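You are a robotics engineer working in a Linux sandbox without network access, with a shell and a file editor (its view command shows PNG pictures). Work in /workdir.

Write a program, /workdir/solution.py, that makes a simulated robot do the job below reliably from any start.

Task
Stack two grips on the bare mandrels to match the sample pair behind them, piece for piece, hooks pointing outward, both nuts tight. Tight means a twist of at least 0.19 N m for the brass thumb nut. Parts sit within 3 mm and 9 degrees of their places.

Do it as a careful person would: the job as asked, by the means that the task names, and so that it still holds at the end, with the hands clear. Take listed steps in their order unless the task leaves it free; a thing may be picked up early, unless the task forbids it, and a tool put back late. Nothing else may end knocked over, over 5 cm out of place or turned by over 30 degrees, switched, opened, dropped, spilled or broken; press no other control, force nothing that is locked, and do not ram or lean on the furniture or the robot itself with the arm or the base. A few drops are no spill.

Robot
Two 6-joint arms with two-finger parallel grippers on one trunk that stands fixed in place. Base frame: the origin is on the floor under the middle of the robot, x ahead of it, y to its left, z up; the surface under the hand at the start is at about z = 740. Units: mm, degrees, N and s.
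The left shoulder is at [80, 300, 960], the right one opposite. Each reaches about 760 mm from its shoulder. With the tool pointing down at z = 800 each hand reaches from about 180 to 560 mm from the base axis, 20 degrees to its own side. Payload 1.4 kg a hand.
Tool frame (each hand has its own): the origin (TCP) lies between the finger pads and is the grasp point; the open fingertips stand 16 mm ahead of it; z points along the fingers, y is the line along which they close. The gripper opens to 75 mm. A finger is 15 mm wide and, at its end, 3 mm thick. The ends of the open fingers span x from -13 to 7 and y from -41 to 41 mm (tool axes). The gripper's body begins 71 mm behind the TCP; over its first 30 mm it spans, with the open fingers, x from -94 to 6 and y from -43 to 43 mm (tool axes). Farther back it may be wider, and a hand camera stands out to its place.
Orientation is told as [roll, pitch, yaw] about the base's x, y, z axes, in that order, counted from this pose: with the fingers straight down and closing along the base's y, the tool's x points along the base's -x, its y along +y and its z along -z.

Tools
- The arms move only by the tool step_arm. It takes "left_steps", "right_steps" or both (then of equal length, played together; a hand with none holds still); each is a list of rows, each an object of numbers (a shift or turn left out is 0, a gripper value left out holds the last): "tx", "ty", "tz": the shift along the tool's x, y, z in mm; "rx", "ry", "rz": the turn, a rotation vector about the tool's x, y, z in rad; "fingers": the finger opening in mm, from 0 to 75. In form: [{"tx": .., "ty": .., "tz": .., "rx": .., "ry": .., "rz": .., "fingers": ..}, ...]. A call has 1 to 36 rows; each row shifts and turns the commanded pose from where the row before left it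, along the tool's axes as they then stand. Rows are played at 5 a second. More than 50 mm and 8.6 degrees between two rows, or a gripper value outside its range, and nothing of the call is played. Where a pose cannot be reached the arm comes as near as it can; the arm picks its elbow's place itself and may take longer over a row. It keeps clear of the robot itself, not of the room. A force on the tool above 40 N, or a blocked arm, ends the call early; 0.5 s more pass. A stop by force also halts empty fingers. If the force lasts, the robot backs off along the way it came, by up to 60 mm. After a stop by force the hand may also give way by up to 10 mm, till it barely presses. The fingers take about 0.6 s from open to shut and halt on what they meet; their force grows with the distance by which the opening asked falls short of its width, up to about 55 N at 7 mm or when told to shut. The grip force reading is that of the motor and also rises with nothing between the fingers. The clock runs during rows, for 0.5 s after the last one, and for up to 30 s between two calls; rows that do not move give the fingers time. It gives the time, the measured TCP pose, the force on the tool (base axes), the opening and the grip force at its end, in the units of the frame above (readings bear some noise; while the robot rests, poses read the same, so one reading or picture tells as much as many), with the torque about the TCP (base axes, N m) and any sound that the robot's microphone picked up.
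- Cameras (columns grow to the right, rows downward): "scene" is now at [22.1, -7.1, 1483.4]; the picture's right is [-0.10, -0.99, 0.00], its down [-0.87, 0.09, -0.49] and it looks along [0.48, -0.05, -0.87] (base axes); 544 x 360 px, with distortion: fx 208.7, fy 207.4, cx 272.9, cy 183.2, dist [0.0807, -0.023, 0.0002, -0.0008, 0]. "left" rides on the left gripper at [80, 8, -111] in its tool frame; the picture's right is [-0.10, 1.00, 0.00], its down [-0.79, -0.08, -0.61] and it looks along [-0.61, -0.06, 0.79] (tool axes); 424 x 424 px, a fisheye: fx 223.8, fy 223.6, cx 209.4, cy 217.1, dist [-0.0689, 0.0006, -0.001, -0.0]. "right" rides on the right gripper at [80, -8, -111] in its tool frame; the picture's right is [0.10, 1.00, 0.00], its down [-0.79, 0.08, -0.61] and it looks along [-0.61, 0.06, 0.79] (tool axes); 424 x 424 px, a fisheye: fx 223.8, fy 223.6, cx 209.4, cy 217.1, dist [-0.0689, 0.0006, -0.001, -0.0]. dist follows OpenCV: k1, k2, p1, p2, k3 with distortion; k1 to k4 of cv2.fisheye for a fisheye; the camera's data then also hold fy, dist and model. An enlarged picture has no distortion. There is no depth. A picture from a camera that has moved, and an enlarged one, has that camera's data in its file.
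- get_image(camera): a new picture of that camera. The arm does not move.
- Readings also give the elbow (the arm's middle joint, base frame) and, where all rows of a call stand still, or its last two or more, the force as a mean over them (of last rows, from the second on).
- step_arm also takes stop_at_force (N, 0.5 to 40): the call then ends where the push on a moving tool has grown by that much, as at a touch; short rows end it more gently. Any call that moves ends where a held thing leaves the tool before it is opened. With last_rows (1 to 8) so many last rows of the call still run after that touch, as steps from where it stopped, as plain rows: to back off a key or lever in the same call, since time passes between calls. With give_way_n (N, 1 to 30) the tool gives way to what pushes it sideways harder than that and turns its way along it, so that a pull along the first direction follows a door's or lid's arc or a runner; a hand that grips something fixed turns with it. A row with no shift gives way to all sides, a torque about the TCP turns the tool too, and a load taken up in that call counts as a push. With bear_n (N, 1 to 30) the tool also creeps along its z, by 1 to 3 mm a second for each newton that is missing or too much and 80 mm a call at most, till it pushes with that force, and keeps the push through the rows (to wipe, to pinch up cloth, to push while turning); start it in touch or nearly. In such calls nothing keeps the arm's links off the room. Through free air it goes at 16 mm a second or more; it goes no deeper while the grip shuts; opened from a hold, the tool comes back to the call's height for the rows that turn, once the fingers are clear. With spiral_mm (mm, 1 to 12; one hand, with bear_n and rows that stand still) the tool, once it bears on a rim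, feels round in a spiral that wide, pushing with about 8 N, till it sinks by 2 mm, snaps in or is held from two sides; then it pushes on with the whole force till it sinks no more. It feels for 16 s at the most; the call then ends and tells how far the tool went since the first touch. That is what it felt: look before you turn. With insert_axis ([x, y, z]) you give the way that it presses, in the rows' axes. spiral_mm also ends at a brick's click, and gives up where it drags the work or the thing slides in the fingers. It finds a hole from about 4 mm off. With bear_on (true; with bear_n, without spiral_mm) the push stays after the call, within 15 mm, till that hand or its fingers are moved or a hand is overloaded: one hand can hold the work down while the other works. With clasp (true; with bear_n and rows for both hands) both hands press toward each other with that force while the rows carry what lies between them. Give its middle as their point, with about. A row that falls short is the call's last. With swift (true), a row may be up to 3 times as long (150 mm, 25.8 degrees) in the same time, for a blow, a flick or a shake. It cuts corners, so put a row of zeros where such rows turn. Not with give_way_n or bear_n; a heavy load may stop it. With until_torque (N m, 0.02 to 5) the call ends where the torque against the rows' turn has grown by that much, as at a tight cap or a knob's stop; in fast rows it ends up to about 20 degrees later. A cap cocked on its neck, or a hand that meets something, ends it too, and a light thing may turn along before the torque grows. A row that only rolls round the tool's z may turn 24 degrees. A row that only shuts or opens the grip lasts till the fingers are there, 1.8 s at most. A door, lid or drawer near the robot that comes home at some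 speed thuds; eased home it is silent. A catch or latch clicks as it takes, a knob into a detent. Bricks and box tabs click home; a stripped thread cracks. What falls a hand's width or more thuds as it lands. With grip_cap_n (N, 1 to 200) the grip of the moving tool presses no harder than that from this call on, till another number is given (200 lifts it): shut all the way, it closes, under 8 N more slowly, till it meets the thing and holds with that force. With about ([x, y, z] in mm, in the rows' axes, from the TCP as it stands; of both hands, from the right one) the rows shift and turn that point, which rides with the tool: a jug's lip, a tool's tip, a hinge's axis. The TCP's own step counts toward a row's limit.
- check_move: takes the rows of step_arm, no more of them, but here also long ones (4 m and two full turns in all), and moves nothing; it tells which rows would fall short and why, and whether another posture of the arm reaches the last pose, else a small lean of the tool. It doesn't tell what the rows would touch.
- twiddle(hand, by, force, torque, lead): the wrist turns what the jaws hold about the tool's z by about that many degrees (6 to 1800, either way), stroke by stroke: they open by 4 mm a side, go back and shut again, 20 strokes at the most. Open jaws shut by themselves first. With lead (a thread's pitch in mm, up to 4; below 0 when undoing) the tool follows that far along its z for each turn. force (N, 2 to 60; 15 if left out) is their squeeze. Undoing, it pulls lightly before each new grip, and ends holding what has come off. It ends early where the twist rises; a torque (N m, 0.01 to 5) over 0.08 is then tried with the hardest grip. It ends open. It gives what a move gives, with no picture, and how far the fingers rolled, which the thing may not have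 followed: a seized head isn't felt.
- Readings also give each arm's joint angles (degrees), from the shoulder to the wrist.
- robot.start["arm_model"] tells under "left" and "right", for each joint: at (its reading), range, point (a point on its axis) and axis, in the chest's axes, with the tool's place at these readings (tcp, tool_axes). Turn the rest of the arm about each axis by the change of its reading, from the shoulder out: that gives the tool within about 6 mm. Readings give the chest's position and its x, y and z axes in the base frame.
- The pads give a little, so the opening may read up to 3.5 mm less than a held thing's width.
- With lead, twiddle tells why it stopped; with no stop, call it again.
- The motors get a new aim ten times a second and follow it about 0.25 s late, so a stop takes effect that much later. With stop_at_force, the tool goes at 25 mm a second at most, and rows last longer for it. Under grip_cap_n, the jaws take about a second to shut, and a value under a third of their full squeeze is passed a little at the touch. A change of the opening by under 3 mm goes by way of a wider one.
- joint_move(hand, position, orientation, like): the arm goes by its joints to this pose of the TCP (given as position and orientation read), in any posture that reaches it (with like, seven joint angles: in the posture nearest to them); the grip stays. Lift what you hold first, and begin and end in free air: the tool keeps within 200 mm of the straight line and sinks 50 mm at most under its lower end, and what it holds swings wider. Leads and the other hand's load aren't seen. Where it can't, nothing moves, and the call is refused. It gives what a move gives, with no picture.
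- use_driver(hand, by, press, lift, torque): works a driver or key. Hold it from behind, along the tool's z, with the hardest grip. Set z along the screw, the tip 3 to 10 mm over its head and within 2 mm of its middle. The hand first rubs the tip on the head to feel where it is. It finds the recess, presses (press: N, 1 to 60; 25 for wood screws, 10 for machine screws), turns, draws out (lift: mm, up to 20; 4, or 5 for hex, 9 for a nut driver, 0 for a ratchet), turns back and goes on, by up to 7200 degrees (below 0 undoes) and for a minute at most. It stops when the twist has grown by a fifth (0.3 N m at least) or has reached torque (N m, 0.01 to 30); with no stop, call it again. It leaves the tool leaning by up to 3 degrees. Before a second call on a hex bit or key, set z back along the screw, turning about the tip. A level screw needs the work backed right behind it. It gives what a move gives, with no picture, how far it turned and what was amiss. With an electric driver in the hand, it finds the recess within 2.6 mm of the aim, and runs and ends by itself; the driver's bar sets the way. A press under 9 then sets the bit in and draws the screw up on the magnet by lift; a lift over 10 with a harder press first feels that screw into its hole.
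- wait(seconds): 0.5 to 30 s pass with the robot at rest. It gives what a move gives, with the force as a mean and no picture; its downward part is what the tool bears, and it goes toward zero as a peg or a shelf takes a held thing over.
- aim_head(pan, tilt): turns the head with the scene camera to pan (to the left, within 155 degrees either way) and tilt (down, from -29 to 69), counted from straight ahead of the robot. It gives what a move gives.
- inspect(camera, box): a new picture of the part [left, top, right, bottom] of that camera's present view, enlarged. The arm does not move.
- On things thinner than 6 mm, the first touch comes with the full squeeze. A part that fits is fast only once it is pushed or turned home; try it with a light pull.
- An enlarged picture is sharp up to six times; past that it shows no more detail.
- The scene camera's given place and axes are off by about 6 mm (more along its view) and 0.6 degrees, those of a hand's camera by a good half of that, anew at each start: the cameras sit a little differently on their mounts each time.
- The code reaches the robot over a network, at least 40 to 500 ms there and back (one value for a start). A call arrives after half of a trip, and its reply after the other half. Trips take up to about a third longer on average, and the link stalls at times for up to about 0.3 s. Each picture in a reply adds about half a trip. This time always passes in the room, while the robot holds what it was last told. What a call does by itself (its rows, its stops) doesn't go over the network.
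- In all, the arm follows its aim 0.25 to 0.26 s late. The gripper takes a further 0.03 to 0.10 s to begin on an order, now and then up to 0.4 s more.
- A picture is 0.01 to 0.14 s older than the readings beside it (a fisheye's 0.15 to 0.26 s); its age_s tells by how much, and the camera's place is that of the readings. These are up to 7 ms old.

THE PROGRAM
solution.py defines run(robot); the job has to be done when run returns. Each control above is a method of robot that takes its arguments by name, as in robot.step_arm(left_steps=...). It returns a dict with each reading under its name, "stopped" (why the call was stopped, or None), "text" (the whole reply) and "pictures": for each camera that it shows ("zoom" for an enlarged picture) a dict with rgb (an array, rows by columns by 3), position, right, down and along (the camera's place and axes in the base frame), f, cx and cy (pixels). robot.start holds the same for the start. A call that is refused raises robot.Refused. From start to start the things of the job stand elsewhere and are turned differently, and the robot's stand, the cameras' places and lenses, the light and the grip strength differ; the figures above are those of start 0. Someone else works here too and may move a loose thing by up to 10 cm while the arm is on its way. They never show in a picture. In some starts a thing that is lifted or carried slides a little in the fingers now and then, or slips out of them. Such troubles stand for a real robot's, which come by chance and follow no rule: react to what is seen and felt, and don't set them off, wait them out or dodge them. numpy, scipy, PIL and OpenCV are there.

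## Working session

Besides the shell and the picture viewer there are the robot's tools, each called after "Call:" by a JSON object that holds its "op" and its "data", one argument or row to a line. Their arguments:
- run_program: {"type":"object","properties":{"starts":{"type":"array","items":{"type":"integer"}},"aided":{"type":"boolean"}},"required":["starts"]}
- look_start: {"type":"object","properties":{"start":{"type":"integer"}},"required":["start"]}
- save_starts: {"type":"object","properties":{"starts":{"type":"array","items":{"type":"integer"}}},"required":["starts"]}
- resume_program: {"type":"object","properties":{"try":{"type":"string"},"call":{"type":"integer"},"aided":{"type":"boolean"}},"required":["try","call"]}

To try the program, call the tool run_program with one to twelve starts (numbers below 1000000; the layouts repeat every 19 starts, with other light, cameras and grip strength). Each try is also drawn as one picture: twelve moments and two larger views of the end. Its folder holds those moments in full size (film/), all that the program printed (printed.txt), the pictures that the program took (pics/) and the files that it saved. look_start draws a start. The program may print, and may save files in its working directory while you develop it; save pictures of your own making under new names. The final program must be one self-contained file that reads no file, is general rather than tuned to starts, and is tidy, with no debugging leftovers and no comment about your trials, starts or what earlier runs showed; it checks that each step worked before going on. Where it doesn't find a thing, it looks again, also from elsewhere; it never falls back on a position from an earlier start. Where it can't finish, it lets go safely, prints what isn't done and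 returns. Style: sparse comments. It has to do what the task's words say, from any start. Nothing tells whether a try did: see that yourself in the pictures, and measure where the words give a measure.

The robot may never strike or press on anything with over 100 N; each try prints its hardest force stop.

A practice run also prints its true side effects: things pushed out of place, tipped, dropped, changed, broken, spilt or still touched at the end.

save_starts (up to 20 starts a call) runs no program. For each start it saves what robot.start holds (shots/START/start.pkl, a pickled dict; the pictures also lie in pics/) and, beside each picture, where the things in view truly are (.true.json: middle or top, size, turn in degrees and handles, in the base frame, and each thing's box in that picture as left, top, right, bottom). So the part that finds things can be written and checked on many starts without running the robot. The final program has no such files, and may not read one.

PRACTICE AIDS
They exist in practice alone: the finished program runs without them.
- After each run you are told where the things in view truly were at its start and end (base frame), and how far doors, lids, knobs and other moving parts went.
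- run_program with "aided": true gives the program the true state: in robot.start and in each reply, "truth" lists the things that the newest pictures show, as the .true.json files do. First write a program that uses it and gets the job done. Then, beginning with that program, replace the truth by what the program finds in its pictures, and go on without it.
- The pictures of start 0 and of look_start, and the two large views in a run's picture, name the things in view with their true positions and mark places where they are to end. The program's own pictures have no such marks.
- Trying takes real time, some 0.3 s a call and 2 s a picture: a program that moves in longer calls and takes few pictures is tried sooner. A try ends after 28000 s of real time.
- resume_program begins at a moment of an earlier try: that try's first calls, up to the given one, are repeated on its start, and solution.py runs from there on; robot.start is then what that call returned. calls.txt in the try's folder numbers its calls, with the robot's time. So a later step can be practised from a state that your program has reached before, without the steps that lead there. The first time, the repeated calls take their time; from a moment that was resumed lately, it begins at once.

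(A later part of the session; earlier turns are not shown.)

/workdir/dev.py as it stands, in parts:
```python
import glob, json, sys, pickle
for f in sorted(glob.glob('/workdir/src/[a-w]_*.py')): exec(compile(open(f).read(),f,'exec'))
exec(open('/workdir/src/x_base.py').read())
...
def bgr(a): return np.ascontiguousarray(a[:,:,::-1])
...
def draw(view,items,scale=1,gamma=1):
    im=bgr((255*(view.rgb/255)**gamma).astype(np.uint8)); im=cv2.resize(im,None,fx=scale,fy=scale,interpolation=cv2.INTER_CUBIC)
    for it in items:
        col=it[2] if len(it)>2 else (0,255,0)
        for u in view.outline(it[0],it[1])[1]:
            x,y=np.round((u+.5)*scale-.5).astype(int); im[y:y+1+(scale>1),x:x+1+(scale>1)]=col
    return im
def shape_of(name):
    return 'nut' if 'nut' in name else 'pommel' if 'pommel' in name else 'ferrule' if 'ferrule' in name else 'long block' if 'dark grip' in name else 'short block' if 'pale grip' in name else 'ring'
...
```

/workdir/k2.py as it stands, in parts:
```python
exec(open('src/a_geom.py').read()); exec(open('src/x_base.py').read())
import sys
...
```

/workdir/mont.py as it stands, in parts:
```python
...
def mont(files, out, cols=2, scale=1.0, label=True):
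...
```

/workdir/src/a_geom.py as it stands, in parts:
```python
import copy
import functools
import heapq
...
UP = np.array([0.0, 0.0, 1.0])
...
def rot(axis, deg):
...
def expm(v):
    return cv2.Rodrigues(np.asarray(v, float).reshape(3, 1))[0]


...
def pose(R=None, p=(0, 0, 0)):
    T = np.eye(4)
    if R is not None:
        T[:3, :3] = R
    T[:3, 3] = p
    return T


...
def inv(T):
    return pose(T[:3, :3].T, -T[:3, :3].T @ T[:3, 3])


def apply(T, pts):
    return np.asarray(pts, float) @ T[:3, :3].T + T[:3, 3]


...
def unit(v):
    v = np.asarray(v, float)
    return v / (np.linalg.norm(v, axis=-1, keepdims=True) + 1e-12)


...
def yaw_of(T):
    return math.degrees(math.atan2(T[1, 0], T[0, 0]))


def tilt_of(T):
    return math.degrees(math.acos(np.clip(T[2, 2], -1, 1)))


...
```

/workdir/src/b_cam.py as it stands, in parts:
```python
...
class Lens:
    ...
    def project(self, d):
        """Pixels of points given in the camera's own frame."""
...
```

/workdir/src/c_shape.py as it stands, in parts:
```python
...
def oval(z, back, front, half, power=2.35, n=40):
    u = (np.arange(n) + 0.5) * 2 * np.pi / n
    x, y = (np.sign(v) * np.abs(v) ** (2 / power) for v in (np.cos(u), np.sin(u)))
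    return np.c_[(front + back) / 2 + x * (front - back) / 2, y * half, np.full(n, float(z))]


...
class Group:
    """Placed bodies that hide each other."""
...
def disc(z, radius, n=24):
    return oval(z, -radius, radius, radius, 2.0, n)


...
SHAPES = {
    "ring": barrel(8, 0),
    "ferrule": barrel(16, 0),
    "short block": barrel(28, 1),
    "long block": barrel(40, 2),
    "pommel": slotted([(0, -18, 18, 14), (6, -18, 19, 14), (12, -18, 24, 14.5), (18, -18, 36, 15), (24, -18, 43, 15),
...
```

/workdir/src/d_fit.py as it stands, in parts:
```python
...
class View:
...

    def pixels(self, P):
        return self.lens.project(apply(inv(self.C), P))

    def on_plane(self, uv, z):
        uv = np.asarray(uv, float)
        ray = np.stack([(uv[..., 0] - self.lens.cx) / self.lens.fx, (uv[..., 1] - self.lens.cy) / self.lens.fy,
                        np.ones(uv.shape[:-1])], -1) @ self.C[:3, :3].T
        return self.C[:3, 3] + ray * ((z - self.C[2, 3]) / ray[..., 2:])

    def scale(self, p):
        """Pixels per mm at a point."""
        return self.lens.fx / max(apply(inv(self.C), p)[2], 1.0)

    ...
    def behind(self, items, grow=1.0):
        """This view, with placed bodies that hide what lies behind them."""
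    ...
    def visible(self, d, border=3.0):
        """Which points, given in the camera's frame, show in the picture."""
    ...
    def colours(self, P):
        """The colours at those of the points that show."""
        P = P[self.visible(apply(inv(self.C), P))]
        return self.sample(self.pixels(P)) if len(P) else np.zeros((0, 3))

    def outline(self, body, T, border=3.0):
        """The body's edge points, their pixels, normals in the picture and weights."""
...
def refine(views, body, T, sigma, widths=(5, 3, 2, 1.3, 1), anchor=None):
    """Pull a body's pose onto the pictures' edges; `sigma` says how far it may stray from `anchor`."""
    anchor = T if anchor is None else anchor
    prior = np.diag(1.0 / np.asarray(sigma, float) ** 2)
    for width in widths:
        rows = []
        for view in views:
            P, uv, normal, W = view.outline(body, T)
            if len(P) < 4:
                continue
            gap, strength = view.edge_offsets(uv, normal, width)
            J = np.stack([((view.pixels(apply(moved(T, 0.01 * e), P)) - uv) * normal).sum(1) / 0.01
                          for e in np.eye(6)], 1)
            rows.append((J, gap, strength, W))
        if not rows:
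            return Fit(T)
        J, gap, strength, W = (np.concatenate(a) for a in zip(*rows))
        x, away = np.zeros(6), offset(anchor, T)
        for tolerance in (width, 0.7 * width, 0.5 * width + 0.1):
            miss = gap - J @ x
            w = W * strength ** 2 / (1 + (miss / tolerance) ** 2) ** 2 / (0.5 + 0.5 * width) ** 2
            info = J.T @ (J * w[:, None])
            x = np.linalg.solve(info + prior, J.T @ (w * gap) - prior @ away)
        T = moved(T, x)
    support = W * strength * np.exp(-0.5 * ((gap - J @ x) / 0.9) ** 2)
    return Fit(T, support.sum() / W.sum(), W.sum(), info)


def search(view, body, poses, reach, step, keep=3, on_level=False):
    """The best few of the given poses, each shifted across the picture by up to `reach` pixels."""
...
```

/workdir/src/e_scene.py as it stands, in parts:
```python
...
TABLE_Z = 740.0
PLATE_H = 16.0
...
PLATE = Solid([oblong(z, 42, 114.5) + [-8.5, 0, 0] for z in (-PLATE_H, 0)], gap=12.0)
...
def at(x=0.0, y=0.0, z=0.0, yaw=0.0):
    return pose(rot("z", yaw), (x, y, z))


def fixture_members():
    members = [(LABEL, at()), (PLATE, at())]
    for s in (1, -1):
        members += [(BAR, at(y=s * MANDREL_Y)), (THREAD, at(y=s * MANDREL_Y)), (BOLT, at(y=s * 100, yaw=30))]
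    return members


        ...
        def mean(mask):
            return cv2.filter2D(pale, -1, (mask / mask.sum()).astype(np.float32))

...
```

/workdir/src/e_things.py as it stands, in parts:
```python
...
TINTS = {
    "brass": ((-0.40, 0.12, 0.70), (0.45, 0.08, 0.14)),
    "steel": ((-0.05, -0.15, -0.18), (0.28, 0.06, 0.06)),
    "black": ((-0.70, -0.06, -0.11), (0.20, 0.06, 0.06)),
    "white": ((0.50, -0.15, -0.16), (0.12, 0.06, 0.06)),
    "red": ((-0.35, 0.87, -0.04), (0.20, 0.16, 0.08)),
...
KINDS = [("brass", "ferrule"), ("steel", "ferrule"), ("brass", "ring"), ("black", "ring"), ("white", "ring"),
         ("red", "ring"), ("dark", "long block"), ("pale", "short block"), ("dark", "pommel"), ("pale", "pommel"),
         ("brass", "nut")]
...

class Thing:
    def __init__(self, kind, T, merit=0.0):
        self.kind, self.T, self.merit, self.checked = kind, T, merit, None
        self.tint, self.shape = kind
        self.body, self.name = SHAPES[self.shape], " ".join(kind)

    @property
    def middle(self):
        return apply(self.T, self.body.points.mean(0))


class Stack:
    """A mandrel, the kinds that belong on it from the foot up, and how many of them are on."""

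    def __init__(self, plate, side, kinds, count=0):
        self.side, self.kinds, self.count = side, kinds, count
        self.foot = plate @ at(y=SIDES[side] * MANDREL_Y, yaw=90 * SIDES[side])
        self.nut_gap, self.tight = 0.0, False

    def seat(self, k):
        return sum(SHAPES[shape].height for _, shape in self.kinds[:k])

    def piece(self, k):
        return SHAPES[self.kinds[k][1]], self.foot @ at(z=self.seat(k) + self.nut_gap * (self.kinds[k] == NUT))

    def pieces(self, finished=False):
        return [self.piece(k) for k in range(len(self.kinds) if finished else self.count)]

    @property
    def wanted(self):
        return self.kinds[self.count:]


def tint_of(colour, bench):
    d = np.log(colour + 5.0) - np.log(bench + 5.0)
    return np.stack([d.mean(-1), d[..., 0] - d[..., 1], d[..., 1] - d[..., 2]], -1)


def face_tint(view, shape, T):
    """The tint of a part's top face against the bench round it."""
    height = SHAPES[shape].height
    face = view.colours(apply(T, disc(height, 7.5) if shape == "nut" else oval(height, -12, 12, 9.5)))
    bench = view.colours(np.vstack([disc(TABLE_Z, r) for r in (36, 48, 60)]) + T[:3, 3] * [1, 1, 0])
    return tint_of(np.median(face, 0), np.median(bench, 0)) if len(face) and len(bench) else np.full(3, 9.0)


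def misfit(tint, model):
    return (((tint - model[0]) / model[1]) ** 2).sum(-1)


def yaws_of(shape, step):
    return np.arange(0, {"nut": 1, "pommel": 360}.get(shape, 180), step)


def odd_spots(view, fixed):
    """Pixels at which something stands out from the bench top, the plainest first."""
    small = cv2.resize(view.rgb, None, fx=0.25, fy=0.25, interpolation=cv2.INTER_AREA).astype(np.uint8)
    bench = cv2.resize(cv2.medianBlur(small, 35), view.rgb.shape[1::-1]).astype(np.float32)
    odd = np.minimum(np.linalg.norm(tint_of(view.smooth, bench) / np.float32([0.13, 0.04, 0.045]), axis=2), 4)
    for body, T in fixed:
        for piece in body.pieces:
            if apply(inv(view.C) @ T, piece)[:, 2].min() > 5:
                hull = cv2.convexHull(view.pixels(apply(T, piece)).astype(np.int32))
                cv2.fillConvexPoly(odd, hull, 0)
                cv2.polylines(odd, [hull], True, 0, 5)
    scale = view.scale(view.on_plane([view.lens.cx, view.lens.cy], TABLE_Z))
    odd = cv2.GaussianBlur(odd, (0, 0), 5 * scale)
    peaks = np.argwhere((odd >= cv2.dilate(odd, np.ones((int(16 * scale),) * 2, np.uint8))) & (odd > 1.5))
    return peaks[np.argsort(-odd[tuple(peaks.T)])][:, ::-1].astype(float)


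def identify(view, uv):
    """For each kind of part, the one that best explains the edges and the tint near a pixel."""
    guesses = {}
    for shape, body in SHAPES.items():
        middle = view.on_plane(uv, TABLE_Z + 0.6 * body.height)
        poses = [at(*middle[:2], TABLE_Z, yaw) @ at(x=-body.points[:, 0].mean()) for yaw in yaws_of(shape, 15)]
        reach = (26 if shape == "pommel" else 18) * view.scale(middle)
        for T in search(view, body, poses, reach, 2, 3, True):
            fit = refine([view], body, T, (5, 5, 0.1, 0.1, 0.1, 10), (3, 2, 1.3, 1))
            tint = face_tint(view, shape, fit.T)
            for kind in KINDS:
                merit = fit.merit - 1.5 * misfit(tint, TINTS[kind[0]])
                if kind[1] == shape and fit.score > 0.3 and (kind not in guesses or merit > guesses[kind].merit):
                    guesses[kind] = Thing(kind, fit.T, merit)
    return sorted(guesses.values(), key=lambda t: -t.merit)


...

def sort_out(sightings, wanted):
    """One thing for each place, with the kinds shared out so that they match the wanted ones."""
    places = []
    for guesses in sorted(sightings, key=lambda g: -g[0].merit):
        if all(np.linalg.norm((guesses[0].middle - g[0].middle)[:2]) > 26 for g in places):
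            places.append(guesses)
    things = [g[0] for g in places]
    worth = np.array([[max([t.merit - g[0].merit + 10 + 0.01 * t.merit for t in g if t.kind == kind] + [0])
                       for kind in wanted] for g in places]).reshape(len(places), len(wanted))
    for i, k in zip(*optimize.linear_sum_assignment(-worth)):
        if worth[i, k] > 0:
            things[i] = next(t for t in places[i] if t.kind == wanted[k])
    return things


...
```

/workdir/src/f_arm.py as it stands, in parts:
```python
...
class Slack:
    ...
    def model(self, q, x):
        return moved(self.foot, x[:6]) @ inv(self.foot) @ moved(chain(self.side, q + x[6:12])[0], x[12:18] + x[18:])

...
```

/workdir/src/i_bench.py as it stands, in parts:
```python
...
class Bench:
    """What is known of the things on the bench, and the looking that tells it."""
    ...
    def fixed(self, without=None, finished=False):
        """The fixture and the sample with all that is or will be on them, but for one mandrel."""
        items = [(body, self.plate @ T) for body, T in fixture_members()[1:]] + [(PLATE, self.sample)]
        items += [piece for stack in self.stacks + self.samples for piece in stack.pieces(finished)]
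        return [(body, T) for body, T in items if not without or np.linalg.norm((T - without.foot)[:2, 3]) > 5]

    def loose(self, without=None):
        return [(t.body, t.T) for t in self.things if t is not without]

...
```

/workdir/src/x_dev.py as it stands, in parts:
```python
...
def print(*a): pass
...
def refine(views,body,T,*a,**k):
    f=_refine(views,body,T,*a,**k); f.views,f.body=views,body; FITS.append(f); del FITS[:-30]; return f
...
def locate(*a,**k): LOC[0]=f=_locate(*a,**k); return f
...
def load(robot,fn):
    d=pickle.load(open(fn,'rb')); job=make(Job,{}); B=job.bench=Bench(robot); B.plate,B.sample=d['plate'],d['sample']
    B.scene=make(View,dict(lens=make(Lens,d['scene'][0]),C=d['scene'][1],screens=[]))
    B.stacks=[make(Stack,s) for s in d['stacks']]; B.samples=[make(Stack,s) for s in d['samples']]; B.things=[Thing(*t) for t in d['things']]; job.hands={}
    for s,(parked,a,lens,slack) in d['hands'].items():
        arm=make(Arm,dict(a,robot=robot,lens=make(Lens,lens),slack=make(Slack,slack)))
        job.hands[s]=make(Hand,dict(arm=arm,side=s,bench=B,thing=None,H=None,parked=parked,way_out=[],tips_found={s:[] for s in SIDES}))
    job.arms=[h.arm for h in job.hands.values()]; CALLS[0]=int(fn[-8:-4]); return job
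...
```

```bash
cd /workdir && for s in 46 47 48 49; do echo == $s; grep -E "TQ|open" runs/031_start$s/log.txt | cut -c12-520; done; grep -h " nut " runs/031_start46/log.txt | grep -v -E "PICK|see|THREAD|SURVEY" | awk '{printf "%s@%s ", $4,$5}' | cut -c1-1200; echo; grep -h TRUTH runs/031_start4[0-5]/log.txt | cut -c12-600; grep -c DROP runs/031_start4[0-5]/log.txt
```

```text
== 46
 TQ 22 grip 20.7 0/0.02/33 3/0.13/30 7/0.12/26 11/0.19/22 15/0.13/18 20/0.09/14 24/0.08/10 28/0.11/6 32/0.15/2 36/0.10/-2
 open 0.07 -2,890
 TQ 200 grip 55.1 -0/-0.02/-2 1/0.32/-2 3/0.35/-2 6/0.48/-2 10/0.34/-2 12/0.48/-3 14/0.54/-3 17/0.76/-3 20/0.72/-3 23/0.54/-3 26/0.67/-4 29/0.49/-4 33/0.49/-4 35/0.54/-4 38/0.64/-4 41/0.64/-5 44/0.75/-5 48/0.37/-5 51/0.45/-5 54/0.46/-5 58/0.45/-5 60/0.57/-5 62/0.82/-6 65/0.68/-6 68/0.81/-6
 open 0.12 -6,890
 TQ 200 grip 54.8 -0/0.07/-6 1/0.45/-6 3/0.64/-6 6/0.52/-7 9/0.47/-7 13/0.42/-7 15/0.44/-7 17/0.68/-7 20/0.65/-7 23/0.66/-7 26/0.71/-8 29/0.58/-8 33/0.63/-8 36/0.47/-8 39/0.58/-8 41/0.70/-8 44/0.73/-9 47/0.64/-9 51/0.57/-9 54/0.49/-9 57/0.54/-9 61/0.37/-9 63/0.51/-9 66/0.58/-9 68/0.84/-10
 open 0.1 -10,890
 TQ 200 grip 55.3 0/0.06/-10 0/0.47/-10 2/0.52/-10 6/0.53/-10 9/0.45/-10 13/0.39/-10 16/0.34/-10 19/0.57/-11 21/0.43/-11 24/0.55/-11 26/0.59/-11 30/0.56/-11
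 open 0.07 -11,890
== 47
 TQ 22 grip 19.9 0/0.03/125 3/0.23/125 6/0.16/125 11/0.23/125 15/0.12/125 19/0.11/125 24/0.09/125 27/0.13/125 31/0.20/125 34/0.23/125
 open 0.02 124,890
 TQ 200 grip 56.0 0/0.02/125 1/0.25/123 4/0.42/121 7/0.27/118 10/0.41/115 12/0.32/113 15/0.54/111 18/0.53/110 21/0.49/108 24/0.52/106 26/0.61/104 29/0.65/102 32/0.74/100 35/0.68/98 38/0.73/98 41/0.64/97 44/0.61/97 48/0.50/97 51/0.54/96 55/0.41/96 57/0.42/96 60/0.60/96 62/0.85/96 64/0.74/95 68/0.67/95
 open 0.08 95,890
 TQ 200 grip 56.2 0/0.03/95 1/0.31/95 3/0.48/94 6/0.46/94 9/0.38/94 12/0.55/94 15/0.40/94 17/0.73/94 19/0.82/93 22/0.63/93 26/0.62/93 29/0.62/92 33/0.45/92 36/0.61/92 38/0.59/92 40/0.65/91 43/0.72/91 46/0.68/91 50/0.56/91 53/0.56/90 57/0.54/90 60/0.32/90 63/0.45/90 65/0.62/90 67/0.64/89
 open 0.01 89,890
 TQ 200 grip 55.7 0/0.06/89 0/0.40/89 2/0.73/89 5/0.60/89 9/0.53/89 12/0.45/88 16/0.33/88 19/0.33/88 21/0.37/88 23/0.60/88 26/0.81/88 29/0.75/87
 open 0.04 87,890
== 48
 TQ 22 grip 20.0 0/-0.02/- 3/0.12/- 7/0.15/- 11/0.12/- 15/0.26/- 19/0.20/- 23/0.17/- 27/0.21/- 30/0.34/- 34/0.21/-
 open 0.1 -
 TQ 200 grip 55.3 0/0.05/- 1/0.28/- 4/0.27/- 7/0.23/- 10/0.36/- 12/0.48/- 14/0.60/- 17/0.78/- 21/0.62/- 24/0.52/- 27/0.38/- 30/0.47/- 32/0.64/- 35/0.73/- 38/0.67/- 41/0.67/- 44/0.54/- 48/0.61/- 51/0.40/- 54/0.29/- 56/0.49/- 58/0.68/- 61/0.66/- 64/0.65/- 68/0.74/-
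 open 0.01 -
 TQ 200 grip 55.0 0/-0.01/- 1/0.46/- 3/0.49/- 7/0.26/- 10/0.33/- 12/0.46/- 14/0.56/- 17/0.65/- 20/0.75/- 23/0.65/- 26/0.61/- 29/0.59/- 33/0.54/- 35/0.57/- 38/0.64/- 40/0.78/- 44/0.55/- 48/0.57/- 50/0.55/- 54/0.50/- 57/0.56/- 59/0.51/- 61/0.68/- 64/0.68/- 68/0.60/-
 open 0.09 -
 TQ 200 grip 54.7 0/0.04/- 1/0.34/- 3/0.46/- 6/0.39/- 9/0.29/- 13/0.32/- 14/0.46/- 17/0.63/- 20/0.56/- 23/0.62/- 26/0.71/- 30/0.54/-
 open 0.06 -
== 49
 TQ 22 grip 21.0 -0/0.00/- 3/0.10/- 7/0.18/- 11/0.22/- 14/0.35/- 19/0.12/- 23/0.18/- 27/0.13/- 31/0.11/- 35/0.17/-
 open 0.03 -
 TQ 200 grip 57.1 -0/0.01/- 1/0.22/- 4/0.26/- 7/0.39/- 10/0.34/- 13/0.39/- 15/0.54/- 19/0.35/- 22/0.40/- 24/0.39/- 27/0.48/- 30/0.54/- 32/0.63/- 35/0.70/- 38/0.91/- 41/0.66/- 44/0.68/- 48/0.73/- 51/0.56/- 55/0.59/- 58/0.56/- 60/0.69/- 63/0.45/- 66/0.73/- 69/0.88/-
 open 0.03 -
 TQ 200 grip 57.4 0/0.00/- 0/0.68/- 2/0.84/- 5/0.52/- 9/0.54/- 12/0.47/- 15/0.52/- 18/0.66/- 20/0.79/- 23/0.63/- 27/0.76/- 30/0.56/- 33/0.57/- 37/0.50/- 40/0.39/- 42/0.54/- 45/0.61/- 47/0.72/- 50/0.68/- 54/0.80/- 57/0.77/- 61/0.61/- 64/0.51/- 67/0.57/- 69/0.84/-
 open 0.11 -
 TQ 200 grip 57.2 0/-0.01/- 1/0.41/- 2/0.76/- 5/0.65/- 8/0.66/- 11/0.72/- 15/0.49/- 18/0.46/- 21/0.46/- 23/0.80/- 26/0.70/- 29/0.63/-
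 open 0.1 -
78,896@40 -63,895@-100 -63,895@40 158,895@-100 158,895@40 18,895@-100 18,895@40 -122,894@-100 -122,894@40 99,894@-99 99,894@40 -41,893@-99 -41,893@40 -180,893@-100 -180,893@40 42,893@-100 42,893@40 -97,892@-100 -98,892@40 122,892@-100 122,892@41 -18,891@-100 -18,891@40 -158,891@-100 -158,891@40 63,891@-100 63,891@40 -76,890@-99 -76,890@40 144,890@-100 144,890@40 33,890@-73 33,890@41 -2,890@41 -6,890@41 -10,890@41 -11,890@40 -11,890@-30 

 TRUTH [('dark hooked ', 508.0, 427.0, 756.0, -159.0, 42)]
 TRUTH [('brass ferrul', 413.0, -172.0, 748.0, -68.0, 180), ('dark grip bl', 286.0, 39.0, 756.0, -161.0, 84), ('pale hooked ', 326.0, 57.0, 755.0, -110.0, 93)]
 TRUTH [('dark grip bl', 317.0, 40.0, 760.0, 19.0, 84), ('dark hooked ', 309.0, -222.0, 756.0, -44.0, 180), ('pale grip bl', 413.0, 150.0, 755.0, -78.0, 95), ('pale grip bl', 426.0, 221.0, 754.0, -57.0, 180), ('red resin ri', 322.0, 193.0, 744.0, 35.0, 180), ('brass thumb ', 547.0, 126.0, 746.0, -74.0, 180)]
 TRUTH [('black horn r', 478.0, -135.0, 760.0, -73.0, 0), ('dark grip bl', 261.0, 36.0, 760.0, -147.0, 84), ('dark hooked ', 524.0, 285.0, 755.0, 143.0, 93), ('red resin ri', 374.0, 140.0, 776.0, 53.0, 0)]
 TRUTH [('dark grip bl', 282.0, 62.0, 760.0, 20.0, 84), ('white bone r', 349.0, -175.0, 744.0, 129.0, 180), ('dark hooked ', 409.0, 201.0, 755.0, 27.0, 93), ('pale grip bl', 388.0, -41.0, 755.0, -90.0, 85), ('pale grip bl', 503.0, -164.0, 754.0, 22.0, 180), ('pale hooked ', 347.0, 212.0, 756.0, 26.0, 180), ('brass thumb ', 433.0, 197.0, 752.0, -123.0, 90)]
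runs/031_start40/log.txt:11
runs/031_start41/log.txt:12
runs/031_start42/log.txt:11
runs/031_start44/log.txt:11
runs/031_start45/log.txt:11
```

```bash
cd /workdir && cat >> dev.py <<'EOF'
def make(cls,d): o=cls.__new__(cls); o.__dict__.update(d); return o
def unv(d):
    rgb=cv2.imdecode(d['png'],1).astype(np.float32)
    return make(View,dict(lens=make(Lens,d['lens']),C=d['C'],rgb=rgb,smooth=cv2.GaussianBlur(rgb,(0,0),.8),maps={},screens=d['screens']))
def unb(d):
    B=Bench(None); B.plate,B.sample=d['plate'],d['sample']; B.stacks=[make(Stack,s) for s in d['stacks']]; B.samples=[make(Stack,s) for s in d['samples']]; B.things=[Thing(*t) for t in d['things']]; return B
def crop(view,p,r=45,size=200,items=()):
    uv=view.pixels(np.array(p,float)); k=r*view.scale(np.array(p,float)); s=size/2/k
    M=np.array([[s,0,size/2-s*uv[0]],[0,s,size/2-s*uv[1]]]); im=cv2.warpAffine(bgr((255*(view.rgb/255)**.75).astype(np.uint8)),M,(size,size),flags=cv2.INTER_CUBIC)
    for it in items:
        for u in view.outline(it[0],it[1])[1]:
            cv2.circle(im,tuple(np.round(M@[*u,1]).astype(int).tolist()),0,it[2] if len(it)>2 else (0,255,0),1)
    return im
def label(im,t): cv2.putText(im,t,(2,11),0,.38,(0,0,0),2); cv2.putText(im,t,(2,11),0,.38,(0,255,255),1); return im
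EOF
cat > k40.py <<'EOF'
exec(open('dev.py').read())
ims=[]
for f in sorted(glob.glob('runs/031_start4*/k*_drop.pkl')):
    d=pickle.load(open(f,'rb')); tiles=[unv(v) for v in d['tiles']]; looks=[unv(v) for v in d['looks']]
    for t in d['truth']:
        if (t['tilt'] and not (t['tilt']==180 and 'pommel' not in t['name'])) or t['foot_top_z'][0]>745:
            p=np.array(t['centre'])
            for vs in (tiles,looks):
                v=min(vs,key=lambda v:np.abs((v.pixels(p)-[v.lens.w/2,v.lens.h/2])/[v.lens.w,v.lens.h]).max())
                ims.append(label(crop(v,p,50,160),'%s %s %d'%(f[14:16],t['name'][:10],t['tilt'])))
mont(ims,'v/a.png',8)
EOF
python3 k40.py
```

```text
(no output)
```

View /workdir/v/a.png

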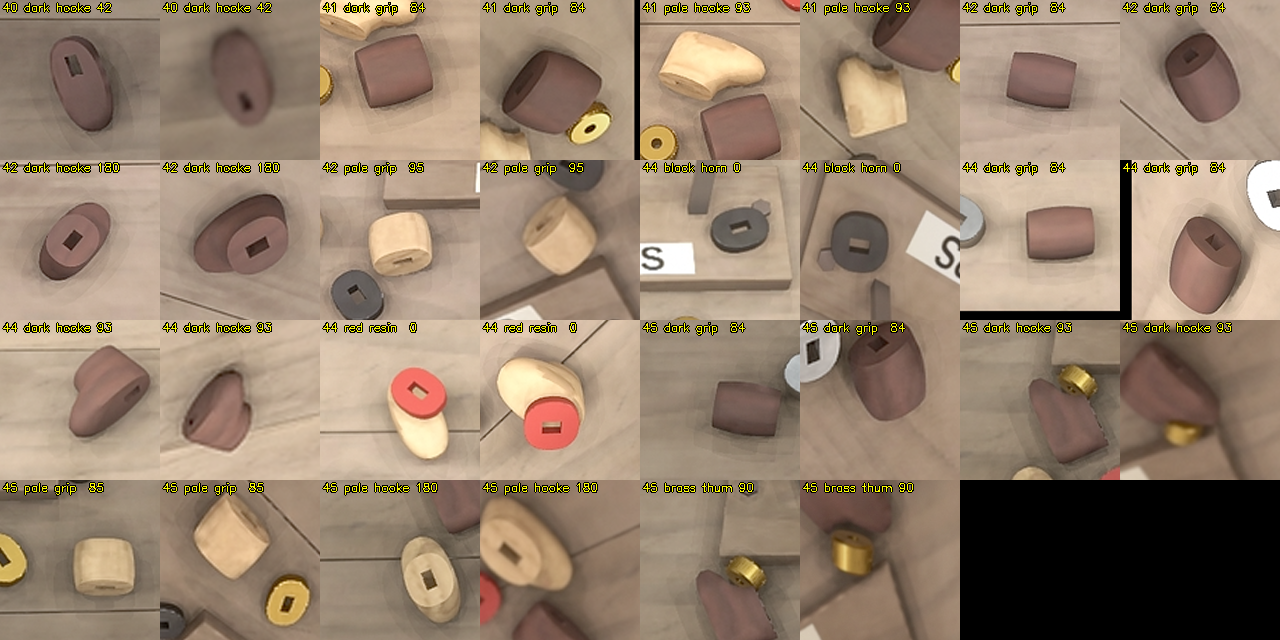

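```bash
cd /workdir && export OMP_NUM_THREADS=1 && cat > k41.py <<'EOF'
exec(open('dev.py').read())
import collections
S=collections.defaultdict(list)
for f in sorted(glob.glob('runs/031_start4*/k*_thing.pkl')):
    d=pickle.load(open(f,'rb'))
    if not d['ok']: print(f,d['kind'],'not ok'); continue
    B=unb(d['bench']); t=min((t for t in B.things if t.kind==d['kind']),key=lambda t:np.linalg.norm((t.T-d['T0'])[:2,3]))
    v=unv(d['view']).behind(B.fixed()+B.loose(t)); fit=locate(v,t.body,t.T,(8,8,3,1,1,10),6)
    tint=face_tint(v,t.shape,fit.T); S[t.tint].append([*tint,misfit(tint,TINTS[t.tint]),fit.score])
for k,a in S.items():
    a=np.array(a); print(k,len(a),'mean',a.mean(0),'sd',a.std(0)[:3],'max misfit',np.sort(a[:,3])[-3:],'min score',np.sort(a[:,4])[:3],TINTS[k][0])
EOF
cat > k42.py <<'EOF'
exec(open('dev.py').read())
def merits(B,v,stack,counts):
    out=[]
    for n in counts:
        stack.count=n
        body=Group(fixture_members()+[(b,inv(B.plate)@T) for s in B.stacks for b,T in s.pieces()])
        out.append(refine([v],body,B.plate,(2.5,2.5,2.5,.3,.3,.3),(6,4,3,2,1.3,1)).merit)
    return np.array(out)
for f in sorted(glob.glob('runs/031_start4*/k*_piece.pkl')):
    d=pickle.load(open(f,'rb')); B=unb(d['bench']); s=[s for s in B.stacks if s.side==d['side']][0]; k=d['k']
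    if k!=s.count: continue
    v=unv(d['view']).behind(B.loose()); m=merits(B,v,s,range(k,min(k+3,len(s.kinds)+1)))
    print(f[14:22],s.kinds[k][0][:3]+s.kinds[k][1][:3],np.round(np.diff(m)),end=' | ')
EOF
python3 k41.py & python3 k42.py > /tmp/k42.txt; wait; cat /tmp/k42.txt
```

```text
runs/031_start40/k0106_thing.pkl ('pale', 'pommel') not ok
runs/031_start45/k0158_thing.pkl ('red', 'ring') not ok
runs/031_start47/k0263_thing.pkl ('brass', 'nut') not ok
runs/031_start49/k0031_thing.pkl ('steel', 'ferrule') not ok
brass 53 mean [-0.44  0.13  0.7   1.56  0.55] sd [0.33 0.05 0.11] max misfit [ 8.51 13.02 16.59] min score [0.26 0.43 0.46] (-0.4, 0.12, 0.7)
dark 34 mean [-0.63  0.16 -0.05  5.2   0.56] sd [0.21 0.03 0.03] max misfit [17.74 26.18 36.89] min score [0.38 0.41 0.42] (-0.4, 0.18, -0.05)
steel 18 mean [ 0.09 -0.13 -0.14  4.76  0.52] sd [0.46 0.04 0.05] max misfit [ 8.57 11.28 13.57] min score [0.41 0.43 0.44] (-0.05, -0.15, -0.18)
pale 47 mean [ 0.06  0.03  0.12 10.8   0.44] sd [0.21 0.02 0.04] max misfit [44.19 58.29 76.1 ] min score [0.34 0.35 0.35] (0.31, -0.03, 0.09)
black 30 mean [-0.81 -0.08 -0.1   2.6   0.59] sd [0.25 0.03 0.04] max misfit [ 5.24 13.01 15.37] min score [0.46 0.49 0.49] (-0.7, -0.06, -0.11)
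red 18 mean [-0.43  0.76 -0.06  3.56  0.56] sd [0.22 0.19 0.04] max misfit [ 8.39 10.5  19.01] min score [0.5  0.51 0.51] (-0.35, 0.87, -0.04)
white 18 mean [ 0.53 -0.12 -0.09  2.79  0.61] sd [0.12 0.01 0.01] max misfit [ 3.21  3.59 13.98] min score [0.53 0.55 0.57] (0.5, -0.15, -0.16)
46/k0053 brafer [ 19. -14.] | 46/k0080 blarin [ 19. -10.] | 46/k0121 whirin [ 47. -46.] | 46/k0161 darlon [ 63. -21.] | 46/k0203 whirin [ 20. -17.] | 46/k0245 blarin [ 32. -69.] | 46/k0287 darpom [ 65. -34.] | 46/k0333 brarin [ 38. -34.] | 46/k0359 branut [47.] | 47/k0074 stefer [18. -5.] | 47/k0100 redrin [ 18. -30.] | 47/k0123 palsho [ 34. -14.] | 47/k0145 blarin [ 29. -20.] | 47/k0194 palsho [ 35. -16.] | 47/k0217 redrin [ 19. -61.] | 47/k0258 palpom [ 40. -32.] | 47/k0361 branut [34.] | 48/k0052 brafer [ 14. -11.] | 48/k0074 blarin [ 27. -11.] | 48/k0102 whirin [ 28. -47.] | 48/k0123 darlon [ 40. -14.] | 48/k0165 whirin [  7. -13.] | 48/k0206 blarin [ 33. -72.] | 48/k0248 darpom [ 38. -25.] | 48/k0287 brarin [  7. -29.] | 48/k0324 branut [36.] | 49/k0095 stefer [20. -5.] | 49/k0119 redrin [ 21. -33.] | 49/k0154 palsho [ 34. -17.] | 49/k0176 blarin [ 33. -21.] | 49/k0218 palsho [ 44. -21.] | 49/k0240 redrin [ 33. -81.] | 49/k0285 palpom [ 38. -39.] | 49/k0335 branut [29.] | 
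```

```bash
cd /workdir && mkdir -p old/src_v4 && cp src/*.py old/src_v4/ && python3 - <<'EOF'
def sub(p,*pairs):
    p='/workdir/src/'+p; s=open(p).read()
    for a,b in zip(pairs[::2],pairs[1::2]):
        assert s.count(a)==1,(p,a,s.count(a))
        s=s.replace(a,b)
    open(p,'w').write(s)
def between(p,a,b,new):
    p='/workdir/src/'+p; s=open(p).read(); i=s.index(a); j=s.index(b,i) if b else len(s)
    open(p,'w').write(s[:i]+new+s[j:])

sub('a_geom.py','import copy\n','import collections\nimport copy\n',
'''def tilt_of(T):''','''def heading_of(T):
    """The yaw, told by the y axis where the x axis is steep."""
    return yaw_of(T) if abs(T[2, 0]) < 0.8 else math.degrees(math.atan2(-T[0, 1], T[1, 1]))


def tilt_of(T):''')

open('/workdir/src/c_shape.py','a').write('''
# What may point down, in a part's own axes, when it has fallen over or leans on something.
STANDING = (0, 0, -1)
FALLEN = {shape: [(0, -1, 0), (-1, 0, 0)] for shape in SHAPES}
FALLEN["nut"] = [(0, -1, 0), (0, -0.5, -0.87)]
FALLEN["pommel"] += [(0, 1, 0), (0, 0, 1), (0.67, 0, -0.74)]
for flat in ("ring", "ferrule"):
    FALLEN[flat] += [tuple(rot("z", a) @ [0.44, 0, -0.9]) for a in (0, 45, 90, 135)]


def resting(body, down):
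    """The pose of a body that rests over the origin with the given one of its directions pointing down."""
    axis = np.cross(down, -UP)
    angle = math.atan2(np.linalg.norm(axis), -down[2])
    R = expm(angle * unit(axis if axis.any() else [0, 1, 0]))
    return pose(R, -UP * (body.points @ R[2]).min())
''')

sub('d_fit.py','''    def pixels(self, P):
        return self.lens.project(apply(inv(self.C), P))
''','''    def shrunk(self, factor):
        """The same view with fewer pixels."""
        view, lens = copy.copy(self), copy.copy(self.lens)
        view.rgb = cv2.resize(self.rgb, None, fx=factor, fy=factor, interpolation=cv2.INTER_AREA)
        view.smooth, view.maps, view.lens = cv2.GaussianBlur(view.rgb, (0, 0), 0.8), {}, lens
        lens.fx, lens.fy = lens.fx * factor, lens.fy * factor
        lens.cx, lens.cy = (lens.cx + 0.5) * factor - 0.5, (lens.cy + 0.5) * factor - 0.5
        lens.h, lens.w = view.rgb.shape[:2]
        return view

    def pixels(self, P):
        return self.lens.project(apply(inv(self.C), P))
''',
'''`sigma` says how far it may stray from `anchor`."""
    anchor = T if anchor is None else anchor
    prior = np.diag(1.0 / np.asarray(sigma, float) ** 2)
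''','''`sigma`, in base axes, says how far it may stray from `anchor`."""
    anchor = T if anchor is None else anchor
    axes = np.kron(np.eye(2), anchor[:3, :3])
    prior = axes.T @ np.diag(1.0 / np.asarray(sigma, float) ** 2) @ axes
''')

between('e_things.py','class Thing:','class Stack:','''class Thing:
    """A loose part; it is `sure` if it is known to stand upright."""

    def __init__(self, kind, T, merit=0.0):
        self.kind, self.T, self.merit = kind, T, merit
        self.tint, self.shape = kind
        self.body, self.name = SHAPES[self.shape], " ".join(kind)
        self.checked, self.sure = None, False

    @property
    def middle(self):
        return apply(self.T, self.body.points.mean(0))

    @property
    def upright(self):
        return tilt_of(self.T) < 1

    def lay(self, T, fixed):
        """Take a pose: right way up if the ends are alike, and level on its ground if it nearly is."""
        if self.shape != "pommel" and T[2, 2] < 0:
            T = T @ pose(rot("x", 180), self.body.height * UP)
        self.T = at(*T[:2, 3], ground_at(fixed, T[:3, 3]), yaw_of(T)) if tilt_of(T) < 9 else T
        return self


''')
between('e_things.py','def face_tint','def odd_spots','''def face_tint(view, shape, T):
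    """The tint of a part's upper side against the bench round it."""
    body = SHAPES[shape]
    face = apply(T, disc(body.height, 7.5) if shape == "nut" else oval(body.height, -12, 12, 9.5))
    if tilt_of(T) > 30:
        points = apply(T, body.points)
        face = 0.4 * points.mean(0) + 0.6 * points[points[:, 2] > points[:, 2].mean()]
    face = view.colours(face)
    bench = view.colours(np.vstack([disc(TABLE_Z, r) for r in (36, 48, 60)]) + T[:3, 3] * [1, 1, 0])
    return tint_of(np.median(face, 0), np.median(bench, 0)) if len(face) and len(bench) else np.full(3, 9.0)


def misfit(tint, model, shade=0.0):
    """How ill a tint suits a model; `shade` allows for the part's being darker by about that much."""
    dark = np.array([shade, 0, 0])
    return (((tint - model[0] + dark) / np.hypot(model[1], dark)) ** 2).sum(-1)


def ground_at(fixed, p):
    """The height of the bench top, or of a plate, under a point."""
    inside = (np.abs(apply(inv(T), p)[:2] - PLATE.points[:, :2].mean(0)) < np.ptp(PLATE.points[:, :2], axis=0) / 2
              for body, T in fixed if body is PLATE)
    return TABLE_Z + PLATE_H * any(map(all, inside))


''')
between('e_things.py','def identify','def sort_out','''def fits_near(view, uv, shape, fixed, fallen):
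    """Fits of a shape that stands, or else lies fallen, near a pixel."""
    body, p = SHAPES[shape], view.on_plane(uv, TABLE_Z + PLATE_H)
    grounds = {ground_at(fixed, p + d) for d in disc(0, 20, 6)}
    for down, ground in itertools.product(FALLEN[shape] if fallen else [STANDING], grounds):
        rest = resting(body, down)
        centre = apply(rest, body.points).mean(0)
        middle = view.on_plane(uv, ground + 1.2 * centre[2])
        turn = 360 if shape == "pommel" or fallen and down[2] else 1 if (shape, fallen) == ("nut", False) else 180
        poses = [at(*middle[:2], ground, yaw) @ at(*-centre[:2]) @ rest for yaw in range(0, turn, 15)]
        reach = (26 if shape == "pommel" else 18) * view.scale(middle)
        for T in search(view, body, poses, reach, 2, 2 if fallen else 3, True):
            if ground_at(fixed, apply(T, body.points.mean(0))) == ground or fallen and ground == TABLE_Z:
                yield refine([view], body, T, (5, 5, 1.5, 6, 6, 10) if fallen else (5, 5, 0.1, 0.1, 0.1, 10),
                             (3, 2, 1.3, 1))


def identify(view, uv, fixed, kinds, fallen, shade):
    """For each of the kinds, the part that best explains the edges and the tint near a pixel."""
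    guesses = {}
    for lying in (False, True)[:1 + fallen]:
        if lying and any(guess.score > 0.62 for guess in guesses.values()):
            break
        for shape in dict.fromkeys(kind[1] for kind in kinds):
            for fit in fits_near(view, uv, shape, fixed, lying):
                tint = face_tint(view, shape, fit.T)
                for kind in kinds:
                    merit = fit.merit * (1 - 0.15 * lying) - 1.5 * misfit(tint, TINTS[kind[0]], shade + 0.1 * lying)
                    if kind[1] == shape and fit.score > 0.3 and (kind not in guesses or merit > guesses[kind].merit):
                        guesses[kind] = Thing(kind, fit.T, merit).lay(fit.T, fixed)
                        guesses[kind].score = fit.score
    return sorted(guesses.values(), key=lambda t: -t.merit)


def find_things(view, fixed, kinds, fallen=False, on_plates=False, shade=0.0):
    """The loose parts in an enlarged picture, each as a list of guesses; `fixed` are the other bodies."""
    view, found = view.behind(fixed), []
    for uv in odd_spots(view, [(body, T) for body, T in fixed if body is not PLATE or not on_plates])[:30]:
        p = view.on_plane(uv, ground_at(fixed, view.on_plane(uv, TABLE_Z + PLATE_H + 4)) + 8)
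        near = min(math.hypot(p[0] - 60, p[1] - 300 * s) for s in (1, -1))
        clear = view.behind([(g[0].body, g[0].T) for g in found], 3).visible(apply(inv(view.C), [p]), 8)[0]
        if clear and near < 850 and p[0] > 190:
            guesses = identify(view, uv, fixed, kinds, fallen, shade)
            if guesses and guesses[0].merit > 4:
                found.append(guesses)
    return found


''')
EOF
cat > k43.py <<'EOF'
exec(open('dev.py').read())
import time
def short(n): return shape_of(n)
ims=[]
for f in sorted(glob.glob('runs/%s/k*_drop.pkl'%sys.argv[1])):
    d=pickle.load(open(f,'rb')); B=unb(d['bench']); tiles=[unv(v) for v in d['tiles']]; t0=time.time()
    S=[g for v in tiles for g in find_things(v,B.fixed(),KINDS,True)]; B.things=sort_out(S,B.wanted()); t1=time.time()-t0
    miss=collections.Counter(B.wanted())-collections.Counter(t.kind for t in B.things); extra=collections.Counter(t.kind for t in B.things)-collections.Counter(B.wanted())
    print(f[5:16],'%.0fs'%t1,'missing',list(miss),'extra',list(extra))
    for v in tiles if miss else []:
        for g in find_things(v,B.fixed()+B.loose(),list(miss),True,True): print('   2nd',g[0].name,g[0].T[:3,3],'%.0f'%g[0].merit,'%.0f'%tilt_of(g[0].T))
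    for t in d['truth']:
        p=np.array(t['centre']); m=min(B.things,key=lambda g:np.linalg.norm((g.middle-p)[:2])); tt=t['tilt'] if 'pommel' in t['name'] else min(t['tilt'],180-t['tilt'])
        bad=m.shape!=shape_of(t['name']) or m.tint not in t['name'] or abs(tilt_of(m.T)-tt)>15 or np.linalg.norm((m.middle-p)[:2])>20
        if bad or tt:
            print('  ','BAD' if bad else 'ok ',t['name'],tt,'->',m.name,'%.0f'%tilt_of(m.T),m.middle-p,'%.0f %.2f'%(m.merit,m.score))
            v=min(tiles,key=lambda v:np.abs((v.pixels(p)-[v.lens.w/2,v.lens.h/2])/[v.lens.w,v.lens.h]).max()); ims.append(label(crop(v,p,50,160,[(m.body,m.T)]),m.name))
    print('   upright scores',np.sort([t.score for t in B.things if t.upright]))
mont(ims,'v/%s.png'%sys.argv[2],8)
EOF
export OMP_NUM_THREADS=1; python3 k43.py '031_start4[012]' a & python3 k43.py '031_start4[45]' b > /tmp/b.txt; wait; cat /tmp/b.txt
```

```text
031_start40 62s missing [] extra [('steel', 'ferrule'), ('black', 'ring'), ('pale', 'pommel')]
   ok  dark hooked pommel 42 -> dark pommel 41 [ 0.76 -0.96  5.09] 41 0.63
   upright scores [0.61 0.62 0.64 0.64 0.64 0.64 0.67 0.67 0.67 0.67 0.67 0.68 0.69 0.7  0.7 ]
031_start41 39s missing [('brass', 'nut'), ('red', 'ring')] extra [('white', 'ring'), ('pale', 'pommel')]
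   2nd red ring [397.9   8.8 740. ] 55 0
   2nd brass nut [285.99  94.53 740.  ] 51 0
   2nd brass nut [290.44 186.15 740.  ] 48 0
   ok  dark grip block 84 -> dark long block 88 [6.15 2.96 0.67] 41 0.63
   BAD steel ferrule 0 -> pale short block 0 [13.25 92.28  6.  ] 52 0.66
   BAD red resin ring 0 -> dark long block 88 [-98.85  36.96  12.67] 41 0.63
   BAD pale hooked pommel 93 -> dark long block 88 [-33.85 -15.04   1.67] 41 0.63
   BAD brass thumb nut 0 -> white ring 0 [ 7.84 78.16 -2.  ] 50 0.68
   upright scores [0.66 0.66 0.66 0.68 0.69 0.69 0.7  0.7  0.71 0.72 0.72]
031_start42 49s missing [] extra [('steel', 'ferrule'), ('black', 'ring'), ('pale', 'pommel')]
   ok  dark grip block 84 -> dark long block 85 [ 0.77 -0.8  -2.09] 39 0.69
   ok  dark hooked pommel 180 -> dark pommel 179 [-1.15  5.14 -1.41] 59 0.70
   ok  pale grip block 85 -> pale short block 88 [-1.39  0.32 -0.65] 27 0.55
   BAD brass thumb nut 0 -> brass nut 90 [-11.26   3.53   5.92] 6 0.48
   upright scores [0.55 0.63 0.63 0.64 0.65 0.66 0.66 0.66 0.66 0.66 0.67 0.67 0.68]
031_start44 74s missing [] extra [('pale', 'short block'), ('steel', 'ferrule'), ('pale', 'pommel')]
   BAD black horn ring 0 -> brass nut 0 [-61.09  23.85 -14.  ] 35 0.53
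   ok  dark grip block 84 -> dark long block 88 [  4.46 -10.82  -0.65] 36 0.66
   ok  dark hooked pommel 93 -> dark pommel 93 [  9.18 -15.46  -0.62] 36 0.60
   BAD brass end ring 0 -> brass ring 0 [ 11.44 -19.08   0.  ] 46 0.64
   BAD pale grip block 0 -> pale short block 0 [ 12.11 -16.18   0.  ] 41 0.57
   BAD red resin ring 0 -> pale short block 89 [ -9.21 -12.08 -21.26] 19 0.45
   BAD pale hooked pommel 0 -> pale short block 89 [  1.79 -13.08  -1.26] 19 0.45
   upright scores [0.53 0.57 0.58 0.6  0.6  0.63 0.64 0.64 0.66 0.67 0.68 0.7  0.72]
031_start45 64s missing [('dark', 'pommel')] extra [('black', 'ring'), ('pale', 'pommel'), ('steel', 'ferrule')]
   2nd dark pommel [395.78 164.2  754.93] 8 92
   BAD white bone ring 0 -> white ring 0 [-13.   -16.22   0.  ] 36 0.67
   ok  dark grip block 84 -> dark long block 88 [ -5.34 -17.54  -0.99] 20 0.61
   BAD black horn ring 0 -> black ring 0 [-15.31 -19.38   0.  ] 47 0.65
   BAD dark hooked pommel 93 -> brass nut 84 [ 13.61 -27.88  -2.24] 12 0.49
   ok  pale grip block 85 -> pale short block 86 [ -5.25 -14.5    0.52] 22 0.53
   BAD pale hooked pommel 180 -> pale pommel 178 [-14.3  -20.77  -1.62] 46 0.63
   BAD brass thumb nut 90 -> brass nut 84 [-10.39 -23.88   0.76] 12 0.49
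   upright scores [0.6  0.62 0.63 0.63 0.64 0.64 0.65 0.65 0.65 0.66 0.67 0.67]
```

```bash
cd /workdir && cat > k44.py <<'EOF'
exec(open('dev.py').read())
ims=[]
for f in sorted(glob.glob('runs/%s/k*_drop.pkl'%sys.argv[1])):
    d=pickle.load(open(f,'rb')); B=unb(d['bench']); tiles=[unv(v) for v in d['tiles']]
    for v in tiles[:3]:
        G=find_things(v,B.fixed(),KINDS,True); im=draw(v,[(g[0].body,g[0].T) for g in G],1,.75)
        for uv in odd_spots(v,B.fixed()): cv2.circle(im,tuple(uv.astype(int).tolist()),2,(0,0,255),-1)
        for g in G: cv2.putText(im,'%s %d %.2f'%(g[0].name,g[0].merit,g[0].score),tuple((v.pixels(g[0].middle)+[-40,-22]).astype(int).tolist()),0,.38,(255,0,0),1)
        ims.append(im)
mont(ims[::-1],'v/%s.png'%sys.argv[2],3)
EOF
export OMP_NUM_THREADS=1; python3 k44.py '031_start4[01]' a
```

```text
(no output)
```

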